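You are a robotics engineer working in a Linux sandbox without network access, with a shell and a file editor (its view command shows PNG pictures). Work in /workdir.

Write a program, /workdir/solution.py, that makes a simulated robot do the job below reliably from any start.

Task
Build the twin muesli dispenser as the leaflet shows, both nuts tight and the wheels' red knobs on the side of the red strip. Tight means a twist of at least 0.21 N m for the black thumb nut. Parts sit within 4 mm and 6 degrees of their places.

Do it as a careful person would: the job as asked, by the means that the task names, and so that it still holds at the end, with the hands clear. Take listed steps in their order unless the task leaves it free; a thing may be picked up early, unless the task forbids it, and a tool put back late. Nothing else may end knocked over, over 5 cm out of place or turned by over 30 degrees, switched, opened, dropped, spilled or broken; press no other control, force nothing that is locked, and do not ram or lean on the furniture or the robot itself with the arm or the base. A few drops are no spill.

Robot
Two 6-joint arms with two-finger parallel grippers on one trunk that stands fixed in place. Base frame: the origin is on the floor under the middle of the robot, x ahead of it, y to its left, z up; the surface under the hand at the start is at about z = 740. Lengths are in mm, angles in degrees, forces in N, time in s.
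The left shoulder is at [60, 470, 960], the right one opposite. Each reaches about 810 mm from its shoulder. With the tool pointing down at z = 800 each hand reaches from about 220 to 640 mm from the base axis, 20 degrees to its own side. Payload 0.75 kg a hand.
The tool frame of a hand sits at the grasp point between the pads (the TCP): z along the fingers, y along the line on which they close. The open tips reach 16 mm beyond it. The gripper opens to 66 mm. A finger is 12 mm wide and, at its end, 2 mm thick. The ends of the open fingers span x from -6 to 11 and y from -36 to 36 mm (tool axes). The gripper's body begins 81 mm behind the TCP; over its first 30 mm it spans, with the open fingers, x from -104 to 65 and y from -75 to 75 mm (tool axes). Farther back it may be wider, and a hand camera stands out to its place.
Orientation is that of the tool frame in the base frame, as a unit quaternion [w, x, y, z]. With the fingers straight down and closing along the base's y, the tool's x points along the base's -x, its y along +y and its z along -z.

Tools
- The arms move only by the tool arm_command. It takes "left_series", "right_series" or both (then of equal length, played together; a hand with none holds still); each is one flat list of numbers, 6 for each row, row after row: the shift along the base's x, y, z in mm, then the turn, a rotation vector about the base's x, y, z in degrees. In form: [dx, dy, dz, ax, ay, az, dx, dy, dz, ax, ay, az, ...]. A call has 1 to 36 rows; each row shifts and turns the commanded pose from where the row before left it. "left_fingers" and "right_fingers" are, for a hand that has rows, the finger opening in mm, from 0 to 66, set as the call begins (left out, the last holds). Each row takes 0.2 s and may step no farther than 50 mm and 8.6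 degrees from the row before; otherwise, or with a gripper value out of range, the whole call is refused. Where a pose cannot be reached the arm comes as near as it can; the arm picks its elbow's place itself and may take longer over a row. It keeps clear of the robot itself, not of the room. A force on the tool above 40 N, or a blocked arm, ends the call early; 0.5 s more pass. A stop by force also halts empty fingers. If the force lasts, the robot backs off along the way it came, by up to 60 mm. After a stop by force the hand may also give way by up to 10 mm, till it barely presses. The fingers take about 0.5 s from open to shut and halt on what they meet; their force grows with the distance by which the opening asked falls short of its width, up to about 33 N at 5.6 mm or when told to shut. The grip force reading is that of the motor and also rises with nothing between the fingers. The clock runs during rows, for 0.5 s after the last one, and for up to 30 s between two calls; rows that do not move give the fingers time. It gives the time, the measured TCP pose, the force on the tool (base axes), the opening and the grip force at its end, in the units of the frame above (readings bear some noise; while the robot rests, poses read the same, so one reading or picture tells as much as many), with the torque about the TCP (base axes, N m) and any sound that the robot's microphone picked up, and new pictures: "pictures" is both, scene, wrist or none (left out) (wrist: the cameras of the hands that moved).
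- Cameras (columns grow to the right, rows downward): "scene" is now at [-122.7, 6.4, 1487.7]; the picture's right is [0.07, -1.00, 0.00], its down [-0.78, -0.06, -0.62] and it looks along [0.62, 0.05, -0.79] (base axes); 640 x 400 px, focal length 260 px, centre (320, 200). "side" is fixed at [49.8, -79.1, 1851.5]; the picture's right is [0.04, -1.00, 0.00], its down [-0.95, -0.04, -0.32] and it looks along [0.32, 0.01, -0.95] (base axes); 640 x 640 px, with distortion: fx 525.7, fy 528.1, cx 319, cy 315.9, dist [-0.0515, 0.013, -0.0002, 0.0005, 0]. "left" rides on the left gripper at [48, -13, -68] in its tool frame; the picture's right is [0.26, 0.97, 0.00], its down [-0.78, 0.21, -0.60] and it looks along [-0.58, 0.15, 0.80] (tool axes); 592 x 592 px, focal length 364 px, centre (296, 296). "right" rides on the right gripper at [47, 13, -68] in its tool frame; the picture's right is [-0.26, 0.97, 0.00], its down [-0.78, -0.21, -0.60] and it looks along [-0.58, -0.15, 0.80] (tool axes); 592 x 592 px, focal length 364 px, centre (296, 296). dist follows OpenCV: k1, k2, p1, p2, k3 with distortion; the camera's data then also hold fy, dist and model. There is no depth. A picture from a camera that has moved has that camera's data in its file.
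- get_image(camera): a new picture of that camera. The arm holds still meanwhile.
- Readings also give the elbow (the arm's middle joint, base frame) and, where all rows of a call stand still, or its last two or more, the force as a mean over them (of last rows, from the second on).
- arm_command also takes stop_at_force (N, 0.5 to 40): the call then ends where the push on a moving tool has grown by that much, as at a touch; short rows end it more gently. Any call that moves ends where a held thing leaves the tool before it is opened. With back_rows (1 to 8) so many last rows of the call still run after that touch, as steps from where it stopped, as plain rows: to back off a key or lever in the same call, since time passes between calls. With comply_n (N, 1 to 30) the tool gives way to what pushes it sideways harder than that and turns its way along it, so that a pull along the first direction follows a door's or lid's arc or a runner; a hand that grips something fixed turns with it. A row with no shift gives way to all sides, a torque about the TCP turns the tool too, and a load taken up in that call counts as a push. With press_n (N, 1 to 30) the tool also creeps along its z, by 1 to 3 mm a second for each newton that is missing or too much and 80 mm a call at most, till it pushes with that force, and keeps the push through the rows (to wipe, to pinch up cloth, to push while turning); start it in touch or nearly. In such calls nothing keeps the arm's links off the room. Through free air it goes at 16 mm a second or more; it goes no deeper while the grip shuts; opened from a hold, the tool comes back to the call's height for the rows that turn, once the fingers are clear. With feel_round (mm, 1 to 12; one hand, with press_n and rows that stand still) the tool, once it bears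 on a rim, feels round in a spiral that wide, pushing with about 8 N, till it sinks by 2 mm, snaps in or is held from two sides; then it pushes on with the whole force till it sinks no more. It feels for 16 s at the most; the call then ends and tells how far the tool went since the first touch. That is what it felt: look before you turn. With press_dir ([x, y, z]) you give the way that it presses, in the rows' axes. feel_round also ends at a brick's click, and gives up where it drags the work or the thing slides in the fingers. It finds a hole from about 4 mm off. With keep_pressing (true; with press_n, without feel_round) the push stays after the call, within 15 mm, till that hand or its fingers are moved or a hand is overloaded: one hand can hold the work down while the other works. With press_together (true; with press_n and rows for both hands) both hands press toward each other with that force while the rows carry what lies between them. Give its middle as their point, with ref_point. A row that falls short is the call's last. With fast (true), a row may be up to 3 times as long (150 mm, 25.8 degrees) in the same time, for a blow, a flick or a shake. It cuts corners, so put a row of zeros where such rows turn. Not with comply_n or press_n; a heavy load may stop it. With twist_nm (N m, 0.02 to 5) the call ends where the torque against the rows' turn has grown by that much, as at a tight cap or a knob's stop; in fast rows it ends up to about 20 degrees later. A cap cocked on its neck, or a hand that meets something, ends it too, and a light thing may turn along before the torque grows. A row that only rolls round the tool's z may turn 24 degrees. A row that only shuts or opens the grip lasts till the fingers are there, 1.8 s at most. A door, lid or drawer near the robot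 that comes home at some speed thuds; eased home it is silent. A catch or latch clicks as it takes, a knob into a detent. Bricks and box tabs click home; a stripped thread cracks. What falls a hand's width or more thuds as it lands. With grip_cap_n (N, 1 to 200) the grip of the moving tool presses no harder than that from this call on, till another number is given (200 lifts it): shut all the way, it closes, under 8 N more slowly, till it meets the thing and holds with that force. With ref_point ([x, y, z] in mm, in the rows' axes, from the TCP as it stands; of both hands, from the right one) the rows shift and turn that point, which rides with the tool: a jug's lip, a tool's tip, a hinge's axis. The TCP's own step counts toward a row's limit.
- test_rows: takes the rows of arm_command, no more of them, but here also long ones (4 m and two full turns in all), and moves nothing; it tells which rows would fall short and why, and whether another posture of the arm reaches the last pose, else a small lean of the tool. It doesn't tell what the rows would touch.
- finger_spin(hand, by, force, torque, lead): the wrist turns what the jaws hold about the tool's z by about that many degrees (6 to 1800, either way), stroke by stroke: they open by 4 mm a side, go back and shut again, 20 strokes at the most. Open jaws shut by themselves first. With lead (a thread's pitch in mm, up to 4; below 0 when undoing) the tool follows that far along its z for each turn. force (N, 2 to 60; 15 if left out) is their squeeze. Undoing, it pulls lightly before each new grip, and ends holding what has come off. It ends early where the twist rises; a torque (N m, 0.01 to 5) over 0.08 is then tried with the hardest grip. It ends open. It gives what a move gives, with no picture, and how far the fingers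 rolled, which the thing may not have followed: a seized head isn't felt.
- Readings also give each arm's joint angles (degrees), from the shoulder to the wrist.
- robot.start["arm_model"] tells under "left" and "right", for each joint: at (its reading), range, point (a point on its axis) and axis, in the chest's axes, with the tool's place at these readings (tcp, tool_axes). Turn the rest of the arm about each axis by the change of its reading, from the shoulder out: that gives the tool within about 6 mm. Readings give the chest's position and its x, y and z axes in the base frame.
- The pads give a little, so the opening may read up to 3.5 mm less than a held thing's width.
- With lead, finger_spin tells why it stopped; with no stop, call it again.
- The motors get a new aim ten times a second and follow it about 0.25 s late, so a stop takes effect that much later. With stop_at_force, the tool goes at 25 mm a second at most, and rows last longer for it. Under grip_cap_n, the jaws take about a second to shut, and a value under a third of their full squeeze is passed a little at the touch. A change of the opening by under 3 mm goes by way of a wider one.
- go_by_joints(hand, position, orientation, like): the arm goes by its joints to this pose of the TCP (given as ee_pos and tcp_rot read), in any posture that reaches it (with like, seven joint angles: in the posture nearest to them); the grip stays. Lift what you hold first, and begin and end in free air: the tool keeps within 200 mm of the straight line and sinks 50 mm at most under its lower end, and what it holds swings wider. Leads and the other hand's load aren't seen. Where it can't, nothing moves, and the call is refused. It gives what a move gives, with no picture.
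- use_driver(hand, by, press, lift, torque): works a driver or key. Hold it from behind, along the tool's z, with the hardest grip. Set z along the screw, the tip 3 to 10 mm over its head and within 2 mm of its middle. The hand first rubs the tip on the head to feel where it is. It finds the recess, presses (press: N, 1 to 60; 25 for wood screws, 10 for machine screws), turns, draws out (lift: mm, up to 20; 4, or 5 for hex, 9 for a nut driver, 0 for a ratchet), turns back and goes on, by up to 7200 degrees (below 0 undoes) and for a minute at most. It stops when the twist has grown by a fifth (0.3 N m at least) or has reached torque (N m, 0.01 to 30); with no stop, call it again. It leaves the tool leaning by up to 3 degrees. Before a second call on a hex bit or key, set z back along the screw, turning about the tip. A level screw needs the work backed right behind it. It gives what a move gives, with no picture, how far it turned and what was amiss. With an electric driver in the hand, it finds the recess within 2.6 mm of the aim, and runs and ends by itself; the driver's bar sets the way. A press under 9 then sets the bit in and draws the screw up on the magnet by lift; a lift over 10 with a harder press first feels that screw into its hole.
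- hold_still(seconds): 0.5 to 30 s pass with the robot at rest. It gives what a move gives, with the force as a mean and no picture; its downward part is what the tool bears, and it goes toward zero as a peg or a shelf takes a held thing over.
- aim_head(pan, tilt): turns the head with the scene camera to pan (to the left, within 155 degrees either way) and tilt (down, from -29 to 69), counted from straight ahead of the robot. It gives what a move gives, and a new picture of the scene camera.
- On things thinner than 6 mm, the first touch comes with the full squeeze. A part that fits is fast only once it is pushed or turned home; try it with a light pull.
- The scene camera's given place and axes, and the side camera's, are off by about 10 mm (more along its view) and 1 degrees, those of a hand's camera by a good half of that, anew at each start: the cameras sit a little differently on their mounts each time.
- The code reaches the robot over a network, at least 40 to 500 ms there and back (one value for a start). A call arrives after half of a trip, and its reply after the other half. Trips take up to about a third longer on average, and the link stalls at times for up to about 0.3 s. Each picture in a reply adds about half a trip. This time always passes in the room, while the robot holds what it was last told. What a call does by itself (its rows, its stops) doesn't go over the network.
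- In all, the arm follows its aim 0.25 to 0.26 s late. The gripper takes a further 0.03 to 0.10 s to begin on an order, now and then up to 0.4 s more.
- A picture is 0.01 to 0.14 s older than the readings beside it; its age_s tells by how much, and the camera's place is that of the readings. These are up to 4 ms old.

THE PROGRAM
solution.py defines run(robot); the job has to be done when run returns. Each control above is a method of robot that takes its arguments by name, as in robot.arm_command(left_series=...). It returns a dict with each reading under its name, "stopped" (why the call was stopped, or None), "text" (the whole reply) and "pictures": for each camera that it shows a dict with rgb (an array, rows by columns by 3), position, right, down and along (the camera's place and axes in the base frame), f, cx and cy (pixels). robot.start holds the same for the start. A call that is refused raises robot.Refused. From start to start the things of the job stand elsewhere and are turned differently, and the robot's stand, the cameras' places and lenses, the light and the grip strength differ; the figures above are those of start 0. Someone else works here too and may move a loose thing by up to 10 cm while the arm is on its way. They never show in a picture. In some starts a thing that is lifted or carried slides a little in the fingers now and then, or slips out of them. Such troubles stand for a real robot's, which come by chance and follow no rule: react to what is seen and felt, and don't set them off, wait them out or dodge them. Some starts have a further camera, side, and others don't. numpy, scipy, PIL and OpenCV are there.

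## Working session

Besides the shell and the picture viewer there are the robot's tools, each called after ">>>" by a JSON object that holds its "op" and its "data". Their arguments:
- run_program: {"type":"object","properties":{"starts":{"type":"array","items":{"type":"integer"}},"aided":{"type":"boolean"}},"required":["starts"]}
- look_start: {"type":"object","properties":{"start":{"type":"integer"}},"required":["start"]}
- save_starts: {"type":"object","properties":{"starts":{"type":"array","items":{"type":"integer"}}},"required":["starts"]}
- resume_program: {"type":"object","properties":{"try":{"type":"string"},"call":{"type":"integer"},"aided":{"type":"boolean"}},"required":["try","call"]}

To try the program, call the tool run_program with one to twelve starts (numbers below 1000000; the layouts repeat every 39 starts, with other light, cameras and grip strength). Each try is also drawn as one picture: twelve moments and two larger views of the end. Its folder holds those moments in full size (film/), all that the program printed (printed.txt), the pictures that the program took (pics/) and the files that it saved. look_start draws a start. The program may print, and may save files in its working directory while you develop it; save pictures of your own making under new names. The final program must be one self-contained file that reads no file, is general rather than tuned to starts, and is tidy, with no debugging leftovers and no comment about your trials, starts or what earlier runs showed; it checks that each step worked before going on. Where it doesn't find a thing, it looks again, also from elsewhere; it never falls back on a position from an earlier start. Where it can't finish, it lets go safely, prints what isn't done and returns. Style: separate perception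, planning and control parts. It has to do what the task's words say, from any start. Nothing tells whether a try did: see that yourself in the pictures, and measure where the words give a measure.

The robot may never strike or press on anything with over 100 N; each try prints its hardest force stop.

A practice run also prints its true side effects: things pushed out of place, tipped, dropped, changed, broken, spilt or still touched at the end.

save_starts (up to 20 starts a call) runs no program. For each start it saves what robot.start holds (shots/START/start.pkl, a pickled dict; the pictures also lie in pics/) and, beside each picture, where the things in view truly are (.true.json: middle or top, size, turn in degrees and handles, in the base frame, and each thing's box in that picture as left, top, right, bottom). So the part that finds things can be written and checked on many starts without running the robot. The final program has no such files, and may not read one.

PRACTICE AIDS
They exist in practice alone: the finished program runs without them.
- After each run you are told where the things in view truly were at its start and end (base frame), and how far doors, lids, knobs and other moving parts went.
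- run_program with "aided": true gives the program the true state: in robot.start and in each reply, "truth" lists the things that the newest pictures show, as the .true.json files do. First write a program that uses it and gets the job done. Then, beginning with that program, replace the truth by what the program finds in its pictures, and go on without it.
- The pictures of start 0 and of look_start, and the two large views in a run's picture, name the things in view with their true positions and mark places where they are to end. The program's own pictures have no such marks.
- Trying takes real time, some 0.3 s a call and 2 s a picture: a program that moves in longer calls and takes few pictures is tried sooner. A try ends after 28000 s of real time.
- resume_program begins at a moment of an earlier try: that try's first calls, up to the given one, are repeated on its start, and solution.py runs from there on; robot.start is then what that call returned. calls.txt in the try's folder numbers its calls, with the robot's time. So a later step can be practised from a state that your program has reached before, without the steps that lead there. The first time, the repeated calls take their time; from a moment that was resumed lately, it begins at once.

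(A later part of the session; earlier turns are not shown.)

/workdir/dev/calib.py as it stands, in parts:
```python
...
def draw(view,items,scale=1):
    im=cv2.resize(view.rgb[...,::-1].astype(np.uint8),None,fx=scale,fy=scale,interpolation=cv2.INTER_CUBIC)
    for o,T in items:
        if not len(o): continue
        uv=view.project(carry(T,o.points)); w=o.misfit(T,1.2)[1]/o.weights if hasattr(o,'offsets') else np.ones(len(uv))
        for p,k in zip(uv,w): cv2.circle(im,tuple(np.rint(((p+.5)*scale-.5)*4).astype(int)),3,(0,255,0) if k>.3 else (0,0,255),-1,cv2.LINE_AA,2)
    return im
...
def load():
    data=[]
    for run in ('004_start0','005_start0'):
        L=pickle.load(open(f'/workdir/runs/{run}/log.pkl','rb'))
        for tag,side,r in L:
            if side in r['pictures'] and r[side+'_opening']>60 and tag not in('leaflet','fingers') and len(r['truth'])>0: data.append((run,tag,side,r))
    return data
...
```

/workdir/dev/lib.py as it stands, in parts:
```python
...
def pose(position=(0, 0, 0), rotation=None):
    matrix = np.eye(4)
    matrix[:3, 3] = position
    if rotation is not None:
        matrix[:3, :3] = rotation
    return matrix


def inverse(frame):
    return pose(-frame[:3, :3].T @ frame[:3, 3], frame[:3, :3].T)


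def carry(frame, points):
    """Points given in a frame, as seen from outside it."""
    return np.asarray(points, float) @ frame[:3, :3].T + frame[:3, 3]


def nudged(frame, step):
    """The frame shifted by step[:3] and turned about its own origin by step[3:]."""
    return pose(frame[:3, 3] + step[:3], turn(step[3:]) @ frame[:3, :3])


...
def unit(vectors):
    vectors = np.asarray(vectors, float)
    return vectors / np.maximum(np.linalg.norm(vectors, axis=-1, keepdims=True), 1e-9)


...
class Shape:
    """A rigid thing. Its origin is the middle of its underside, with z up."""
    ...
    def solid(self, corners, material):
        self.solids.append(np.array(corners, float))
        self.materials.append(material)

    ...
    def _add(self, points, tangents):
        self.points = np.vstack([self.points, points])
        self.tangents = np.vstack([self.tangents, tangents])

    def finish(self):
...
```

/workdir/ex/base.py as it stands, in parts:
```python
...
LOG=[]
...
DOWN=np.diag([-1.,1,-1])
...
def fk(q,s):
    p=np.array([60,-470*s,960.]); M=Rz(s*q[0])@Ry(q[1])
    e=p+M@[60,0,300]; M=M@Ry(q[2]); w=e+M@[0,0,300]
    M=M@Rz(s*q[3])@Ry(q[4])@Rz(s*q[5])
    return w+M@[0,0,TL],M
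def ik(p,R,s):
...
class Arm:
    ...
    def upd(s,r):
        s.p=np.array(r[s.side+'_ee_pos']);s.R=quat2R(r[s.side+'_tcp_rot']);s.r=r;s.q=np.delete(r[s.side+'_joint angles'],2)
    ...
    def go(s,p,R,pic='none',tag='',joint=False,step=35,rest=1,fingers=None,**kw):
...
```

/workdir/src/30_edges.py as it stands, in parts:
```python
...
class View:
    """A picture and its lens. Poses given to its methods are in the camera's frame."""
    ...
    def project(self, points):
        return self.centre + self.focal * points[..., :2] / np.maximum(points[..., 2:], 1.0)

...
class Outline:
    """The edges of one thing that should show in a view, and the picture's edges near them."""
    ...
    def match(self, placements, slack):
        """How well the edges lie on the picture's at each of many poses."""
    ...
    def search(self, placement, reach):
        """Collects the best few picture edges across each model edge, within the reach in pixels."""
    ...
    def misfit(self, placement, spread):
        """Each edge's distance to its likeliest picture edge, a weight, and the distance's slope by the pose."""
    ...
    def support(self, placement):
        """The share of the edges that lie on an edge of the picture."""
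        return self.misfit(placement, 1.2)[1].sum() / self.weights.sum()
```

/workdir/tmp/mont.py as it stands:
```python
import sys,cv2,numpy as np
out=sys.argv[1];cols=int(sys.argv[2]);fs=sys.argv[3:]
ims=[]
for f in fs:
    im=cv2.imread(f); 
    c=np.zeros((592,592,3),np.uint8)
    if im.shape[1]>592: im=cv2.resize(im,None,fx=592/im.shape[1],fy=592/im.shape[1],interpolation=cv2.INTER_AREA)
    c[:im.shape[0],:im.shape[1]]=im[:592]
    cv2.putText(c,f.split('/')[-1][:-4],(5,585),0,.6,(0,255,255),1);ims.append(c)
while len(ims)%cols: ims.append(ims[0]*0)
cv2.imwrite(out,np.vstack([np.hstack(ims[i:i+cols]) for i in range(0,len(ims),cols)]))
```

View /workdir/tmp/a.png

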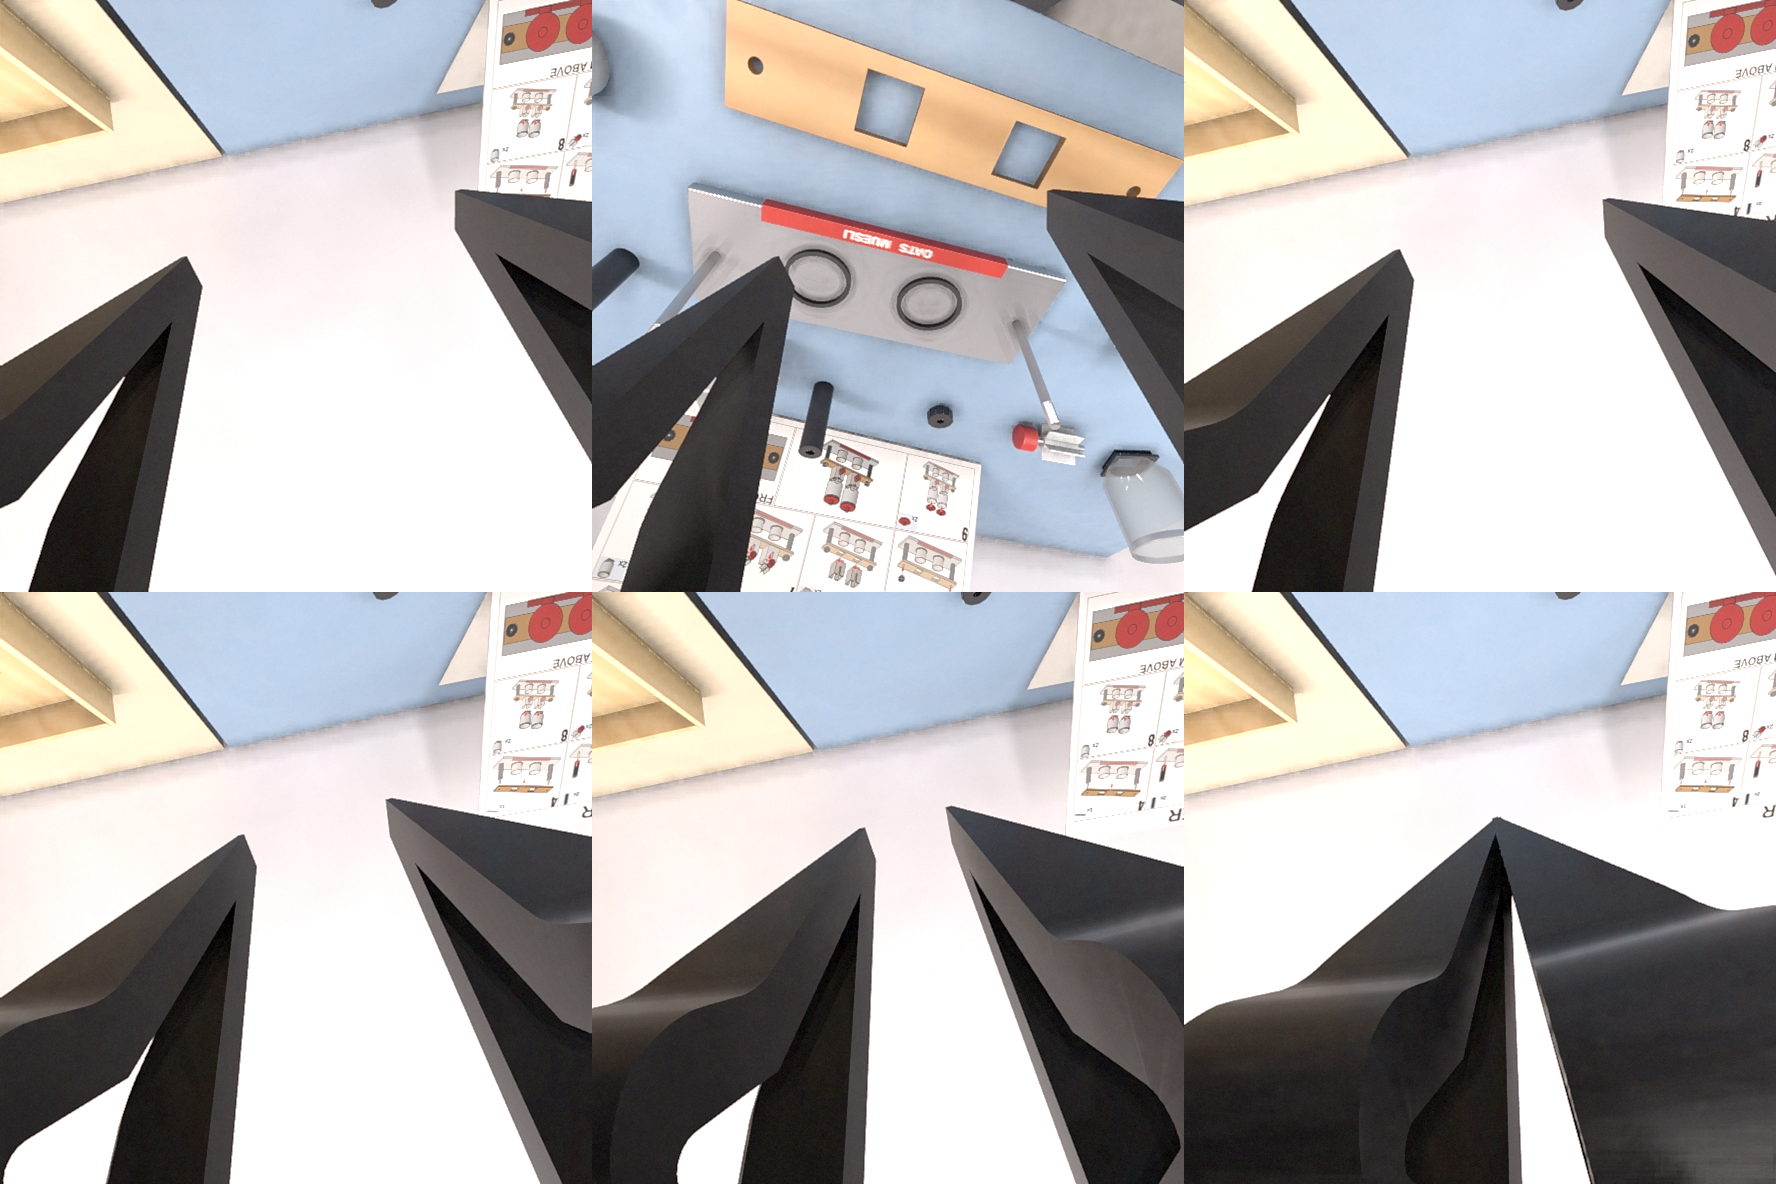

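View /workdir/tmp/b.png

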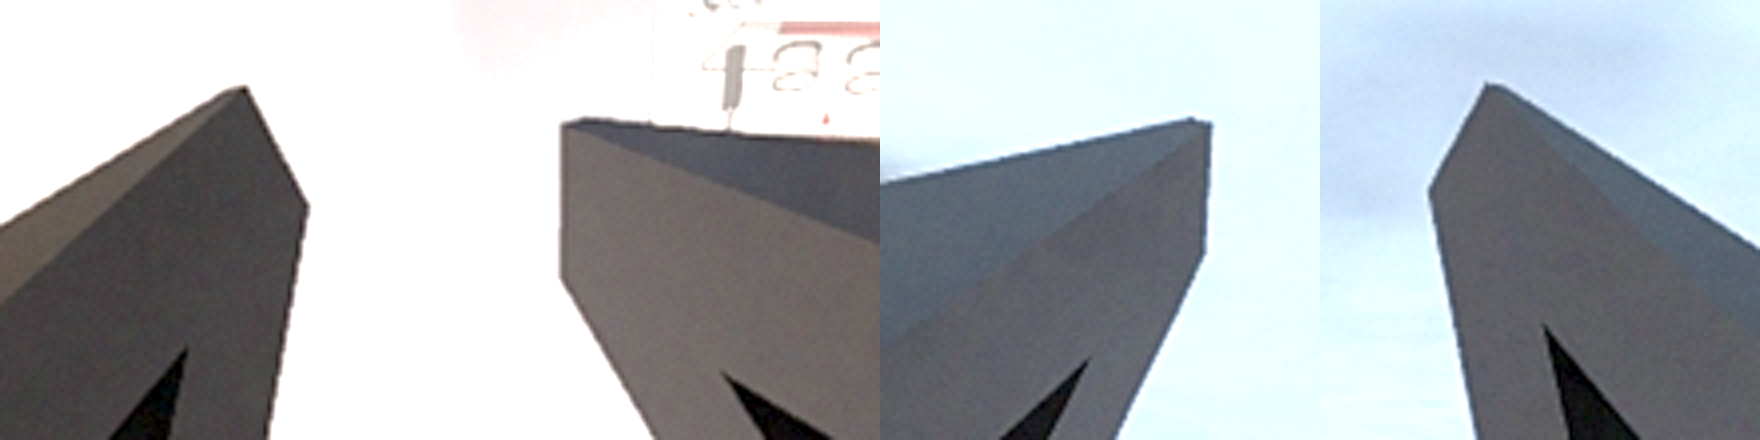

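```bash
cd /workdir/dev; cat > fing.py <<'E'
from calib import *
from scipy.optimize import least_squares
from scipy.spatial import cKDTree
L=pickle.load(open('/workdir/runs/005_start0/log.pkl','rb'))
fp=[r for tag,side,r in L if tag=='fingers']
def M0(side):
    s=1 if side=='right' else -1
    al=unit([-.5765,-.153*s,.8027]); ri=unit([-.2565*s,.9665,0]); ri=unit(ri-al*(al@ri))
    return pose((47.7,12.6*s,-68.7 if s>0 else -67.5),np.array([ri,np.cross(al,ri),al]).T)
if __name__=='__main__':
    v=View(fp[0]['pictures']['right'])
    print([r['right_opening'] for r in fp])
    ops=[66.2,50.2,35.2,20.2]
    # picked corners: top tip, lower tip, cut-out apex for the -y and the +y finger
    pk={'top':[[(186,257),(456,191)],[(215,251),(420,200)],[(243,243),(387,208)],[(271,236),(354,215)]],
        'low':[[(202,287),(455,229)],[(229,280),(421,238)],[(256,273),(390,245)],[(283,267),(359,252)]],
        'apex':[[(172,322),(496,254)],[(204,315),(454,263)],[(236,308),(416,270)],[(269,301),(378,279)]]}
    def f(x):
        M=inverse(nudged(M0('right'),x[:6]));e=[]
        for j,k in enumerate(pk):
            p=x[6+3*j:9+3*j]
            for o,pr in zip(ops,pk[k]):
                for g,uv in zip((-1,1),pr): e+=list(v.project(carry(M,[p[0],g*(p[1]+o/2),p[2]]))-uv)
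        return np.r_[e,(x[[0,2,3,4]]-[.2,4.5,.68,-.6])*10]
    R=least_squares(f,np.r_[np.zeros(6),5,0,16,-5,0,16,0,0,0]);print(R.x,R.fun.std())
E
python3 fing.py
```

```text
[50.2, 35.2, 20.2, 7.8, 0.4, 66.2]
[ 0.2  -5.43  4.5   0.67 -0.6   0.33  8.64  0.16 15.36 -0.46 -0.38 14.34  2.31  1.82 -2.28] 0.5253882457822011
```

```bash
cd /workdir/dev; cat > fing2.py <<'E'
from fing import *
F=dict(x0=-.5,x1=8.6,z0=14.4,z1=15.4,y0=-.3,y1=0.1,xl=-18,yl=1.5,xu=15,yu=1,t=1.3,yo=13,xo=15)
def wedge(F):
    globals().update(F)
    s=Shape(1.5)
    lo=np.array([x0,y0,z0]);hi=np.array([x1,y1,z1]);ho=hi+[0,t,0]
    A=np.array([xl,yl,-45]);B=np.array([xu,yu,-15]);C=np.array([xo,yo,-15])
    s.solid([lo,hi,ho,lo+[0,t,0],A,A+[0,15,0],B,C],BLACK)
    def seg(a,b,n): s._add(a+(np.arange(n)[:,None]+.5)/n*(b-a),np.tile(unit(b-a),(n,1)))
    seg(lo,hi,9);seg(lo,A,40);seg(ho,C,25);seg(hi,ho,1)
    return s.finish()
def fpose(o,g): 
    T=np.eye(4);T[1,1]=g;T[1,3]=g*o/2;return T
imgs=[('s0','right',r['pictures']['right'],r['right_opening']) for r in fp[:4]+fp[5:]]
for s in range(0,29):
    d=pickle.load(open(f'/workdir/shots/{s}/start.pkl','rb'))
    for side in('left','right'): imgs.append((f's{s}',side,d['pictures'][side],d[side+'_opening']))
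keys=sorted({i[:2] for i in imgs}); X={k:np.zeros(6) for k in keys}; V=[View(i[2]) for i in imgs]
S=wedge(F)
g3=np.array(list(itertools.product(np.arange(-14,14.1,1),np.arange(-14,14.1,1),np.arange(-12,12.1,1.5))))
for i,v in zip(imgs,V):
    if i[0]=='s0' and i[1]=='right': X[i[:2]]=np.array([.2,-5.4,4.5,.67,-.6,.33]);continue
    M=inverse(M0(i[1]));sc=0
    for g in(-1,1):
        T=M@fpose(i[3],g);o=Outline(v,S,T); Ts=np.tile(T,(len(g3),1,1));Ts[:,:3,3]-=g3@M[:3,:3].T; sc=sc+o.match(Ts,2)
    X[i[:2]][:3]=g3[np.argmax(sc)];v._responses={}
names=list(F)
for sp in (4,3,3,2,2,1.5,1.5,1,1,1,1):
    S=wedge(F);dP=[(wedge({**F,n:F[n]+.01}).points-S.points)/.01 for n in names]
    N=len(names)+6*len(keys);H=np.eye(N)*.01;b=np.zeros(N);sup=[]
    for j,k in enumerate(keys):
        a=len(names)+6*j;W=np.array([1/25]*3+[1/.35]*3)*.2;H[a:a+6,a:a+6]+=np.diag(W);b[a:a+6]-=W*X[k]
    for n,(i,v) in enumerate(zip(imgs,V)):
        C=nudged(M0(i[1]),X[i[:2]]);a=len(names)+6*keys.index(i[:2]);items=[]
        for g in(-1,1):
            T=inverse(C)@fpose(i[3],g);o=Outline(v,S,T);o.search(T,int(3*sp)+1);r,w,J=o.misfit(T,sp);items.append((o,T));sup.append(o.support(T))
            idx=cKDTree(S.points).query(o.points)[1];gl=J[:,:3]@T[:3,:3]
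            A=np.c_[np.array([(d[idx]*gl).sum(1) for d in dP]).T,-J[:,:3]@C[:3,:3].T,-(J[:,3:]+np.radians(np.cross(T[:3,3],J[:,:3])))@C[:3,:3].T]
            ids=list(range(len(names)))+list(range(a,a+6));H[np.ix_(ids,ids)]+=A.T@(A*w[:,None]);b[ids]+=A.T@(w*r)
        if n<9: cv2.imwrite(f'/workdir/tmp/g{n}.png',draw(v,items))
    d=np.linalg.solve(H,b)
    for j,n in enumerate(names):F[n]+=d[j]
    for j,k in enumerate(keys):X[k]+=d[len(names)+6*j:][:6]
    print(sp,np.mean(sup),np.min(sup))
print({k:round(float(v),2) for k,v in F.items()})
for side in('left','right'):
    A=np.array([X[k] for k in keys if k[1]==side]);print(side,A.mean(0),A.std(0),np.abs(A).max(0),X[('s0',side)])
E
export OMP_NUM_THREADS=1; python3 fing2.py; cd ../tmp; python3 mont.py a.png 3 g0.png g2.png g3.png g5.png g7.png g8.png
```

```text
4 0.44649758958262853 0.16218732081499018
3 0.7596781197241356 0.3411813809902362
3 0.8197175377526712 0.5058216801143138
2 0.8540741928724257 0.491146324907708
2 0.8882437646109207 0.48007313782969474
1.5 0.9153876817876654 0.5306351806769238
1.5 0.9369785794612886 0.5545725835683302
1 0.9536172020834026 0.594576589774976
1 0.9586071344326216 0.5829548189325358
1 0.9620968967182125 0.582334816260021
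1 0.9631241568124679 0.5951372352913844
{'x0': -0.91, 'x1': 8.83, 'z0': 15.59, 'z1': 16.0, 'y0': -0.12, 'y1': 0.08, 'xl': -23.19, 'yl': 6.15, 'xu': 15.0, 'yu': 1.0, 't': 1.53, 'yo': 15.29, 'xo': 15.02}
left [ 0.17 -0.46 -1.21 -0.19  0.15 -0.21] [5.03 3.08 5.48 0.3  0.26 0.36] [13.18  6.81 13.02  0.98  0.77  0.93] [ 7.69 -2.37 -1.89 -0.98 -0.14 -0.31]
right [-0.17 -0.11  1.21  0.41 -0.15  0.26] [4.5  3.59 6.11 0.43 0.36 0.29] [10.01  7.84 11.51  1.81  0.94  0.97] [ 0.29 -4.93  4.55  0.86 -0.55  0.44]
```

View /workdir/tmp/a.png

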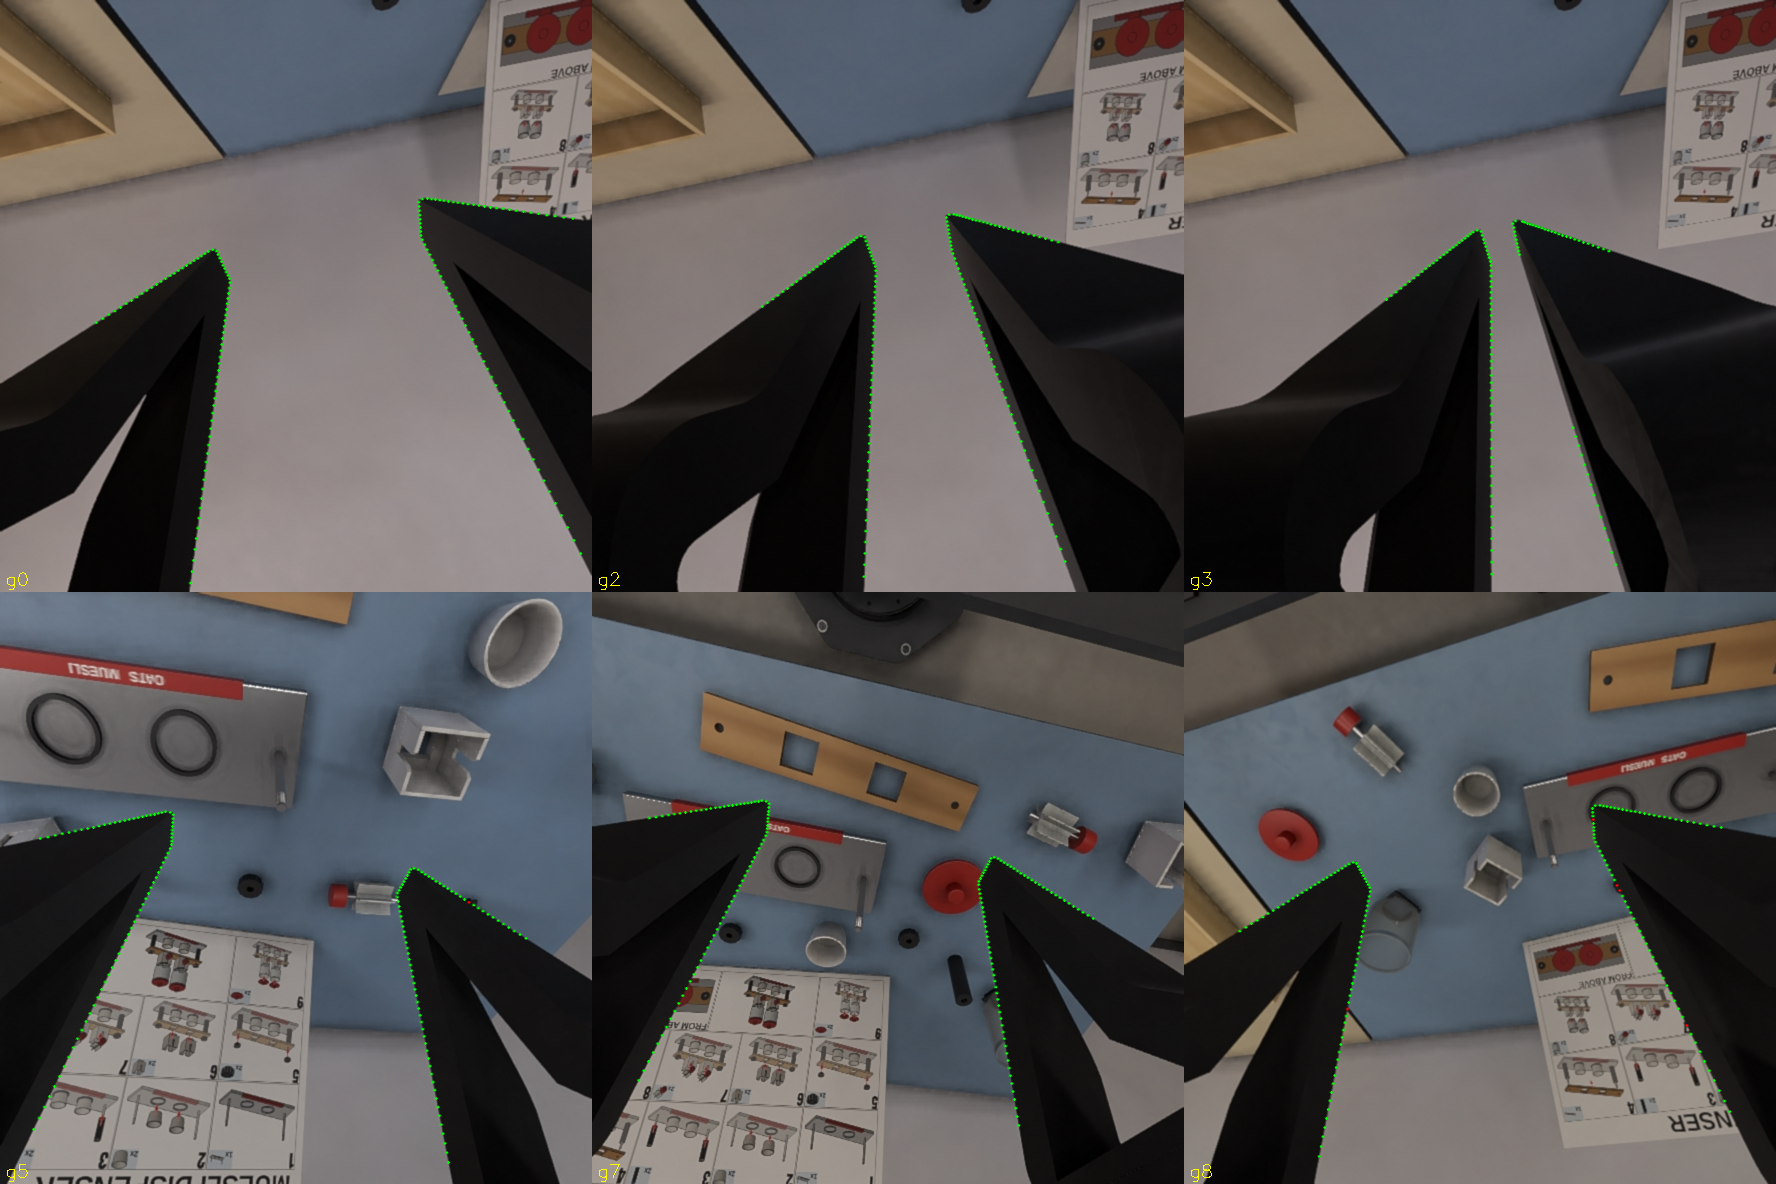

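```bash
cd /workdir; cat > ex/e3.py <<'E'
def run(robot):
    R=Arm(robot,'right')
    R.go([400,-300,950],DOWN,tag='park',joint=True)
    q0=ik(np.array([400,-300,950.]),DOWN,1)
    def goq(q,tag,**k):
        p,M=fk(q,1); return R.go(p,M,tag=tag,**k)
    for i in range(3): goq(q0,'rest',rest=5)
    seq=[.3,.6,.9,1.2,1.5,1.8,2.1,2.4,2.7,3,3,3,2.5,2,1.5,1,.5,0,-.3,-.6,-.9,-1.2,-1.2,-1.2,0,2,2,2,5,5,5,0,0,0]
    for d in seq: goq(q0+d*np.array([1,1,1,1,1,1]),'all',rest=0)
    for d in seq: goq(q0+d*np.array([0,1,-1,0,1,0]),'s2',rest=1)
    for k in range(3):
        r=robot.hold_still(seconds=5);R.upd(r);print('hold',R.q-q0)
    R.go([560,-200,900],DOWN,tag='far',joint=True)
    q0=ik(np.array([560,-200,900.]),DOWN,1)
    for d in seq[:24]: goq(q0+d*np.array([1,-1,1,1,1,1]),'far',rest=0)
    for z in (950,900,950,900): R.go([500,-200,z],DOWN,tag='z',step=10,rest=0); R.go([500,-200,z],DOWN,tag='z',rest=0); R.go([500,-200,z],DOWN,tag='z',rest=5)
    pickle.dump(LOG,open('log.pkl','wb'))
E
cat ex/base.py ex/e3.py > solution.py
```

```text
(no output)
```

>>> {"op": "run_program", "data": {"starts": [0]}}

```text
start 0: the program ran to its end; ended at 167 s after 112 calls; force stops 0; side effects: none; picture: runs/006_start0/film.png
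truly, at the start (base frame, mm): dispenser base middle [411.0, -42.0, 801.0], turned -87.0 degrees; wooden yoke middle [271.0, -24.0, 745.0], turned -89.0 degrees; portion cup middle [283.0, 258.0, 761.0], turned -58.0 degrees; black pillar middle [576.0, -55.0, 780.0], turned 95.0 degrees; wheel chamber middle [370.0, 222.0, 777.0], turned -176.0 degrees; paddle wheel middle [560.0, 228.0, 758.0], turned 3.0 degrees; clear hopper middle [583.0, 366.0, 794.0], turned 18.0 degrees; hopper lid middle [302.0, 436.0, 756.0], turned -79.0 degrees; portion cup middle [305.0, -274.0, 761.0], turned -65.0 degrees; black pillar middle [461.0, -259.0, 780.0], turned 14.0 degrees; wheel chamber middle [541.0, -140.0, 777.0], turned -73.0 degrees; paddle wheel middle [333.0, -361.0, 758.0], turned -107.0 degrees; clear hopper middle [362.0, -461.0, 794.0], turned -92.0 degrees; hopper lid middle [495.0, -345.0, 756.0], turned -170.0 degrees; black thumb nut middle [568.0, 86.0, 748.0], turned 131.0 degrees; black thumb nut middle [591.0, -353.0, 748.0], turned 163.0 degrees
truly, at the end (base frame, mm): dispenser base middle [411.0, -42.0, 801.0], turned -87.0 degrees; wooden yoke middle [271.0, -24.0, 745.0], turned -89.0 degrees; portion cup middle [283.0, 258.0, 761.0], turned -58.0 degrees; black pillar middle [576.0, -55.0, 780.0], turned 95.0 degrees; wheel chamber middle [370.0, 222.0, 777.0], turned -176.0 degrees; paddle wheel middle [560.0, 228.0, 758.0], turned 3.0 degrees; clear hopper middle [583.0, 366.0, 794.0], turned 18.0 degrees; hopper lid middle [302.0, 436.0, 756.0], turned -79.0 degrees; portion cup middle [305.0, -274.0, 761.0], turned -65.0 degrees; black pillar middle [461.0, -259.0, 780.0], turned 14.0 degrees; wheel chamber middle [541.0, -140.0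, 777.0], turned -73.0 degrees; paddle wheel middle [333.0, -361.0, 758.0], turned -107.0 degrees; clear hopper middle [362.0, -461.0, 794.0], turned -92.0 degrees; hopper lid middle [495.0, -345.0, 756.0], turned -170.0 degrees; black thumb nut middle [568.0, 86.0, 748.0], turned 131.0 degrees; black thumb nut middle [591.0, -353.0, 748.0], turned 163.0 degrees
 1.3 -2.5] [-0.3  0.4  0.1] F [-9.6, -4.1, -1.5] None dq [ 0.43 -0.78  1.99 -0.1  -0.71  0.33] open 66.0 0.0
far right t 142.4 cmd [ 573.9 -211.   894.4] err [-4.9 -0.  -2.3] [-0.1  0.6  0.1] F [-9.5, -4.3, -0.6] None dq [ 0.13 -0.78  1.99  0.2  -0.61  0.03] open 66.0 0.1
far right t 143.6 cmd [ 573.9 -211.   894.4] err [-4.6 -0.  -2.4] [-0.1  0.5  0.2] F [-10.8, -4.6, -1.2] None dq [ 0.13 -0.78  1.99  0.2  -0.61  0.03] open 66.0 0.2
far right t 144.8 cmd [ 573.9 -211.   894.4] err [-4.4 -0.  -2.3] [-0.1  0.5  0.1] F [-10.4, -5.0, -0.3] None dq [ 0.13 -0.68  1.89  0.2  -0.61  0.03] open 66.0 0.1
z right t 147.8 cmd [ 500. -200.  950.] err [  1.   -0.5 -12.4] [-0.8  0.6 -0.1] F [9.1, 5.8, 0.0] None dq [-0.03  1.34  0.15 -0.3  -0.5   0.07] open 66.0 0.1
z right t 148.9 cmd [ 500. -200.  950.] err [  0.8  -0.6 -12.3] [-0.8  0.6 -0.1] F [8.5, 4.6, -0.5] None dq [-0.03  1.24  0.25 -0.3  -0.5   0.07] open 66.0 0.0
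z right t 151.1 cmd [ 500. -200.  950.] err [  0.5  -1.  -12.2] [-0.8  0.7 -0.1] F [8.5, 4.9, -0.7] None dq [ 0.07  1.24  0.25 -0.3  -0.5   0.07] open 66.0 0.0
z right t 153.0 cmd [ 500. -200.  900.] err [-0.5 -1.   3.2] [-0.1 -0.3 -0.2] F [1.2, 0.5, 3.2] None dq [ 0.07 -0.5   0.2  -0.3   0.    0.27] open 66.0 0.1
z right t 154.2 cmd [ 500. -200.  900.] err [-0.6 -0.9  2.8] [-0.1 -0.3 -0.2] F [0.8, 0.7, 2.1] None dq [ 0.07 -0.4   0.3  -0.3  -0.1   0.27] open 66.0 0.1
z right t 156.4 cmd [ 500. -200.  900.] err [-0.9 -0.9  2.5] [-0.2 -0.3 -0.1] F [-0.2, 0.8, 1.9] None dq [ 0.07 -0.4   0.3  -0.3  -0.1   0.27] open 66.0 0.1
z right t 158.4 cmd [ 500. -200.  950.] err [ -3.   -2.1 -17. ] [-1.1  1.4 -0.2] F [0.2, 0.6, -4.0] None dq [ 0.07  1.14  1.25 -0.3  -0.6   0.27] open 66.0 0.0
z right t 159.5 cmd [ 500. -200.  950.] err [ -3.   -2.2 -15.8] [-1.1  1.3 -0.2] F [0.3, -0.6, -3.5] None dq [ 0.07  1.14  1.15 -0.3  -0.5   0.27] open 66.0 0.1
z right t 161.7 cmd [ 500. -200.  950.] err [ -2.8  -1.7 -15. ] [-1.1  1.3 -0.1] F [1.0, 2.0, -2.8] None dq [ 0.07  1.04  1.05 -0.3  -0.4   0.27] open 66.0 0.0
z right t 163.8 cmd [ 500. -200.  900.] err [-0.3 -0.4  2.3] [-0.1 -0.5 -0.1] F [1.6, 0.8, 2.6] None dq [ 0.07 -0.3   0.1  -0.3  -0.1   0.27] open 66.0 0.1
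z right t 164.9 cmd [ 500. -200.  900.] err [-1.1 -0.6  0.8] [-0.2 -0.3 -0.1] F [1.5, 1.5, 2.8] None dq [ 0.07 -0.3   0.4  -0.3  -0.2   0.27] open 66.0 0.0
z right t 167.1 cmd [ 500. -200.  900.] err [-1.3 -0.8  0.3] [-0.2 -0.2 -0.1] F [0.5, 0.6, 2.6] None dq [ 0.07 -0.3   0.5  -0.3  -0.2   0.27] open 66.0 0.1
```

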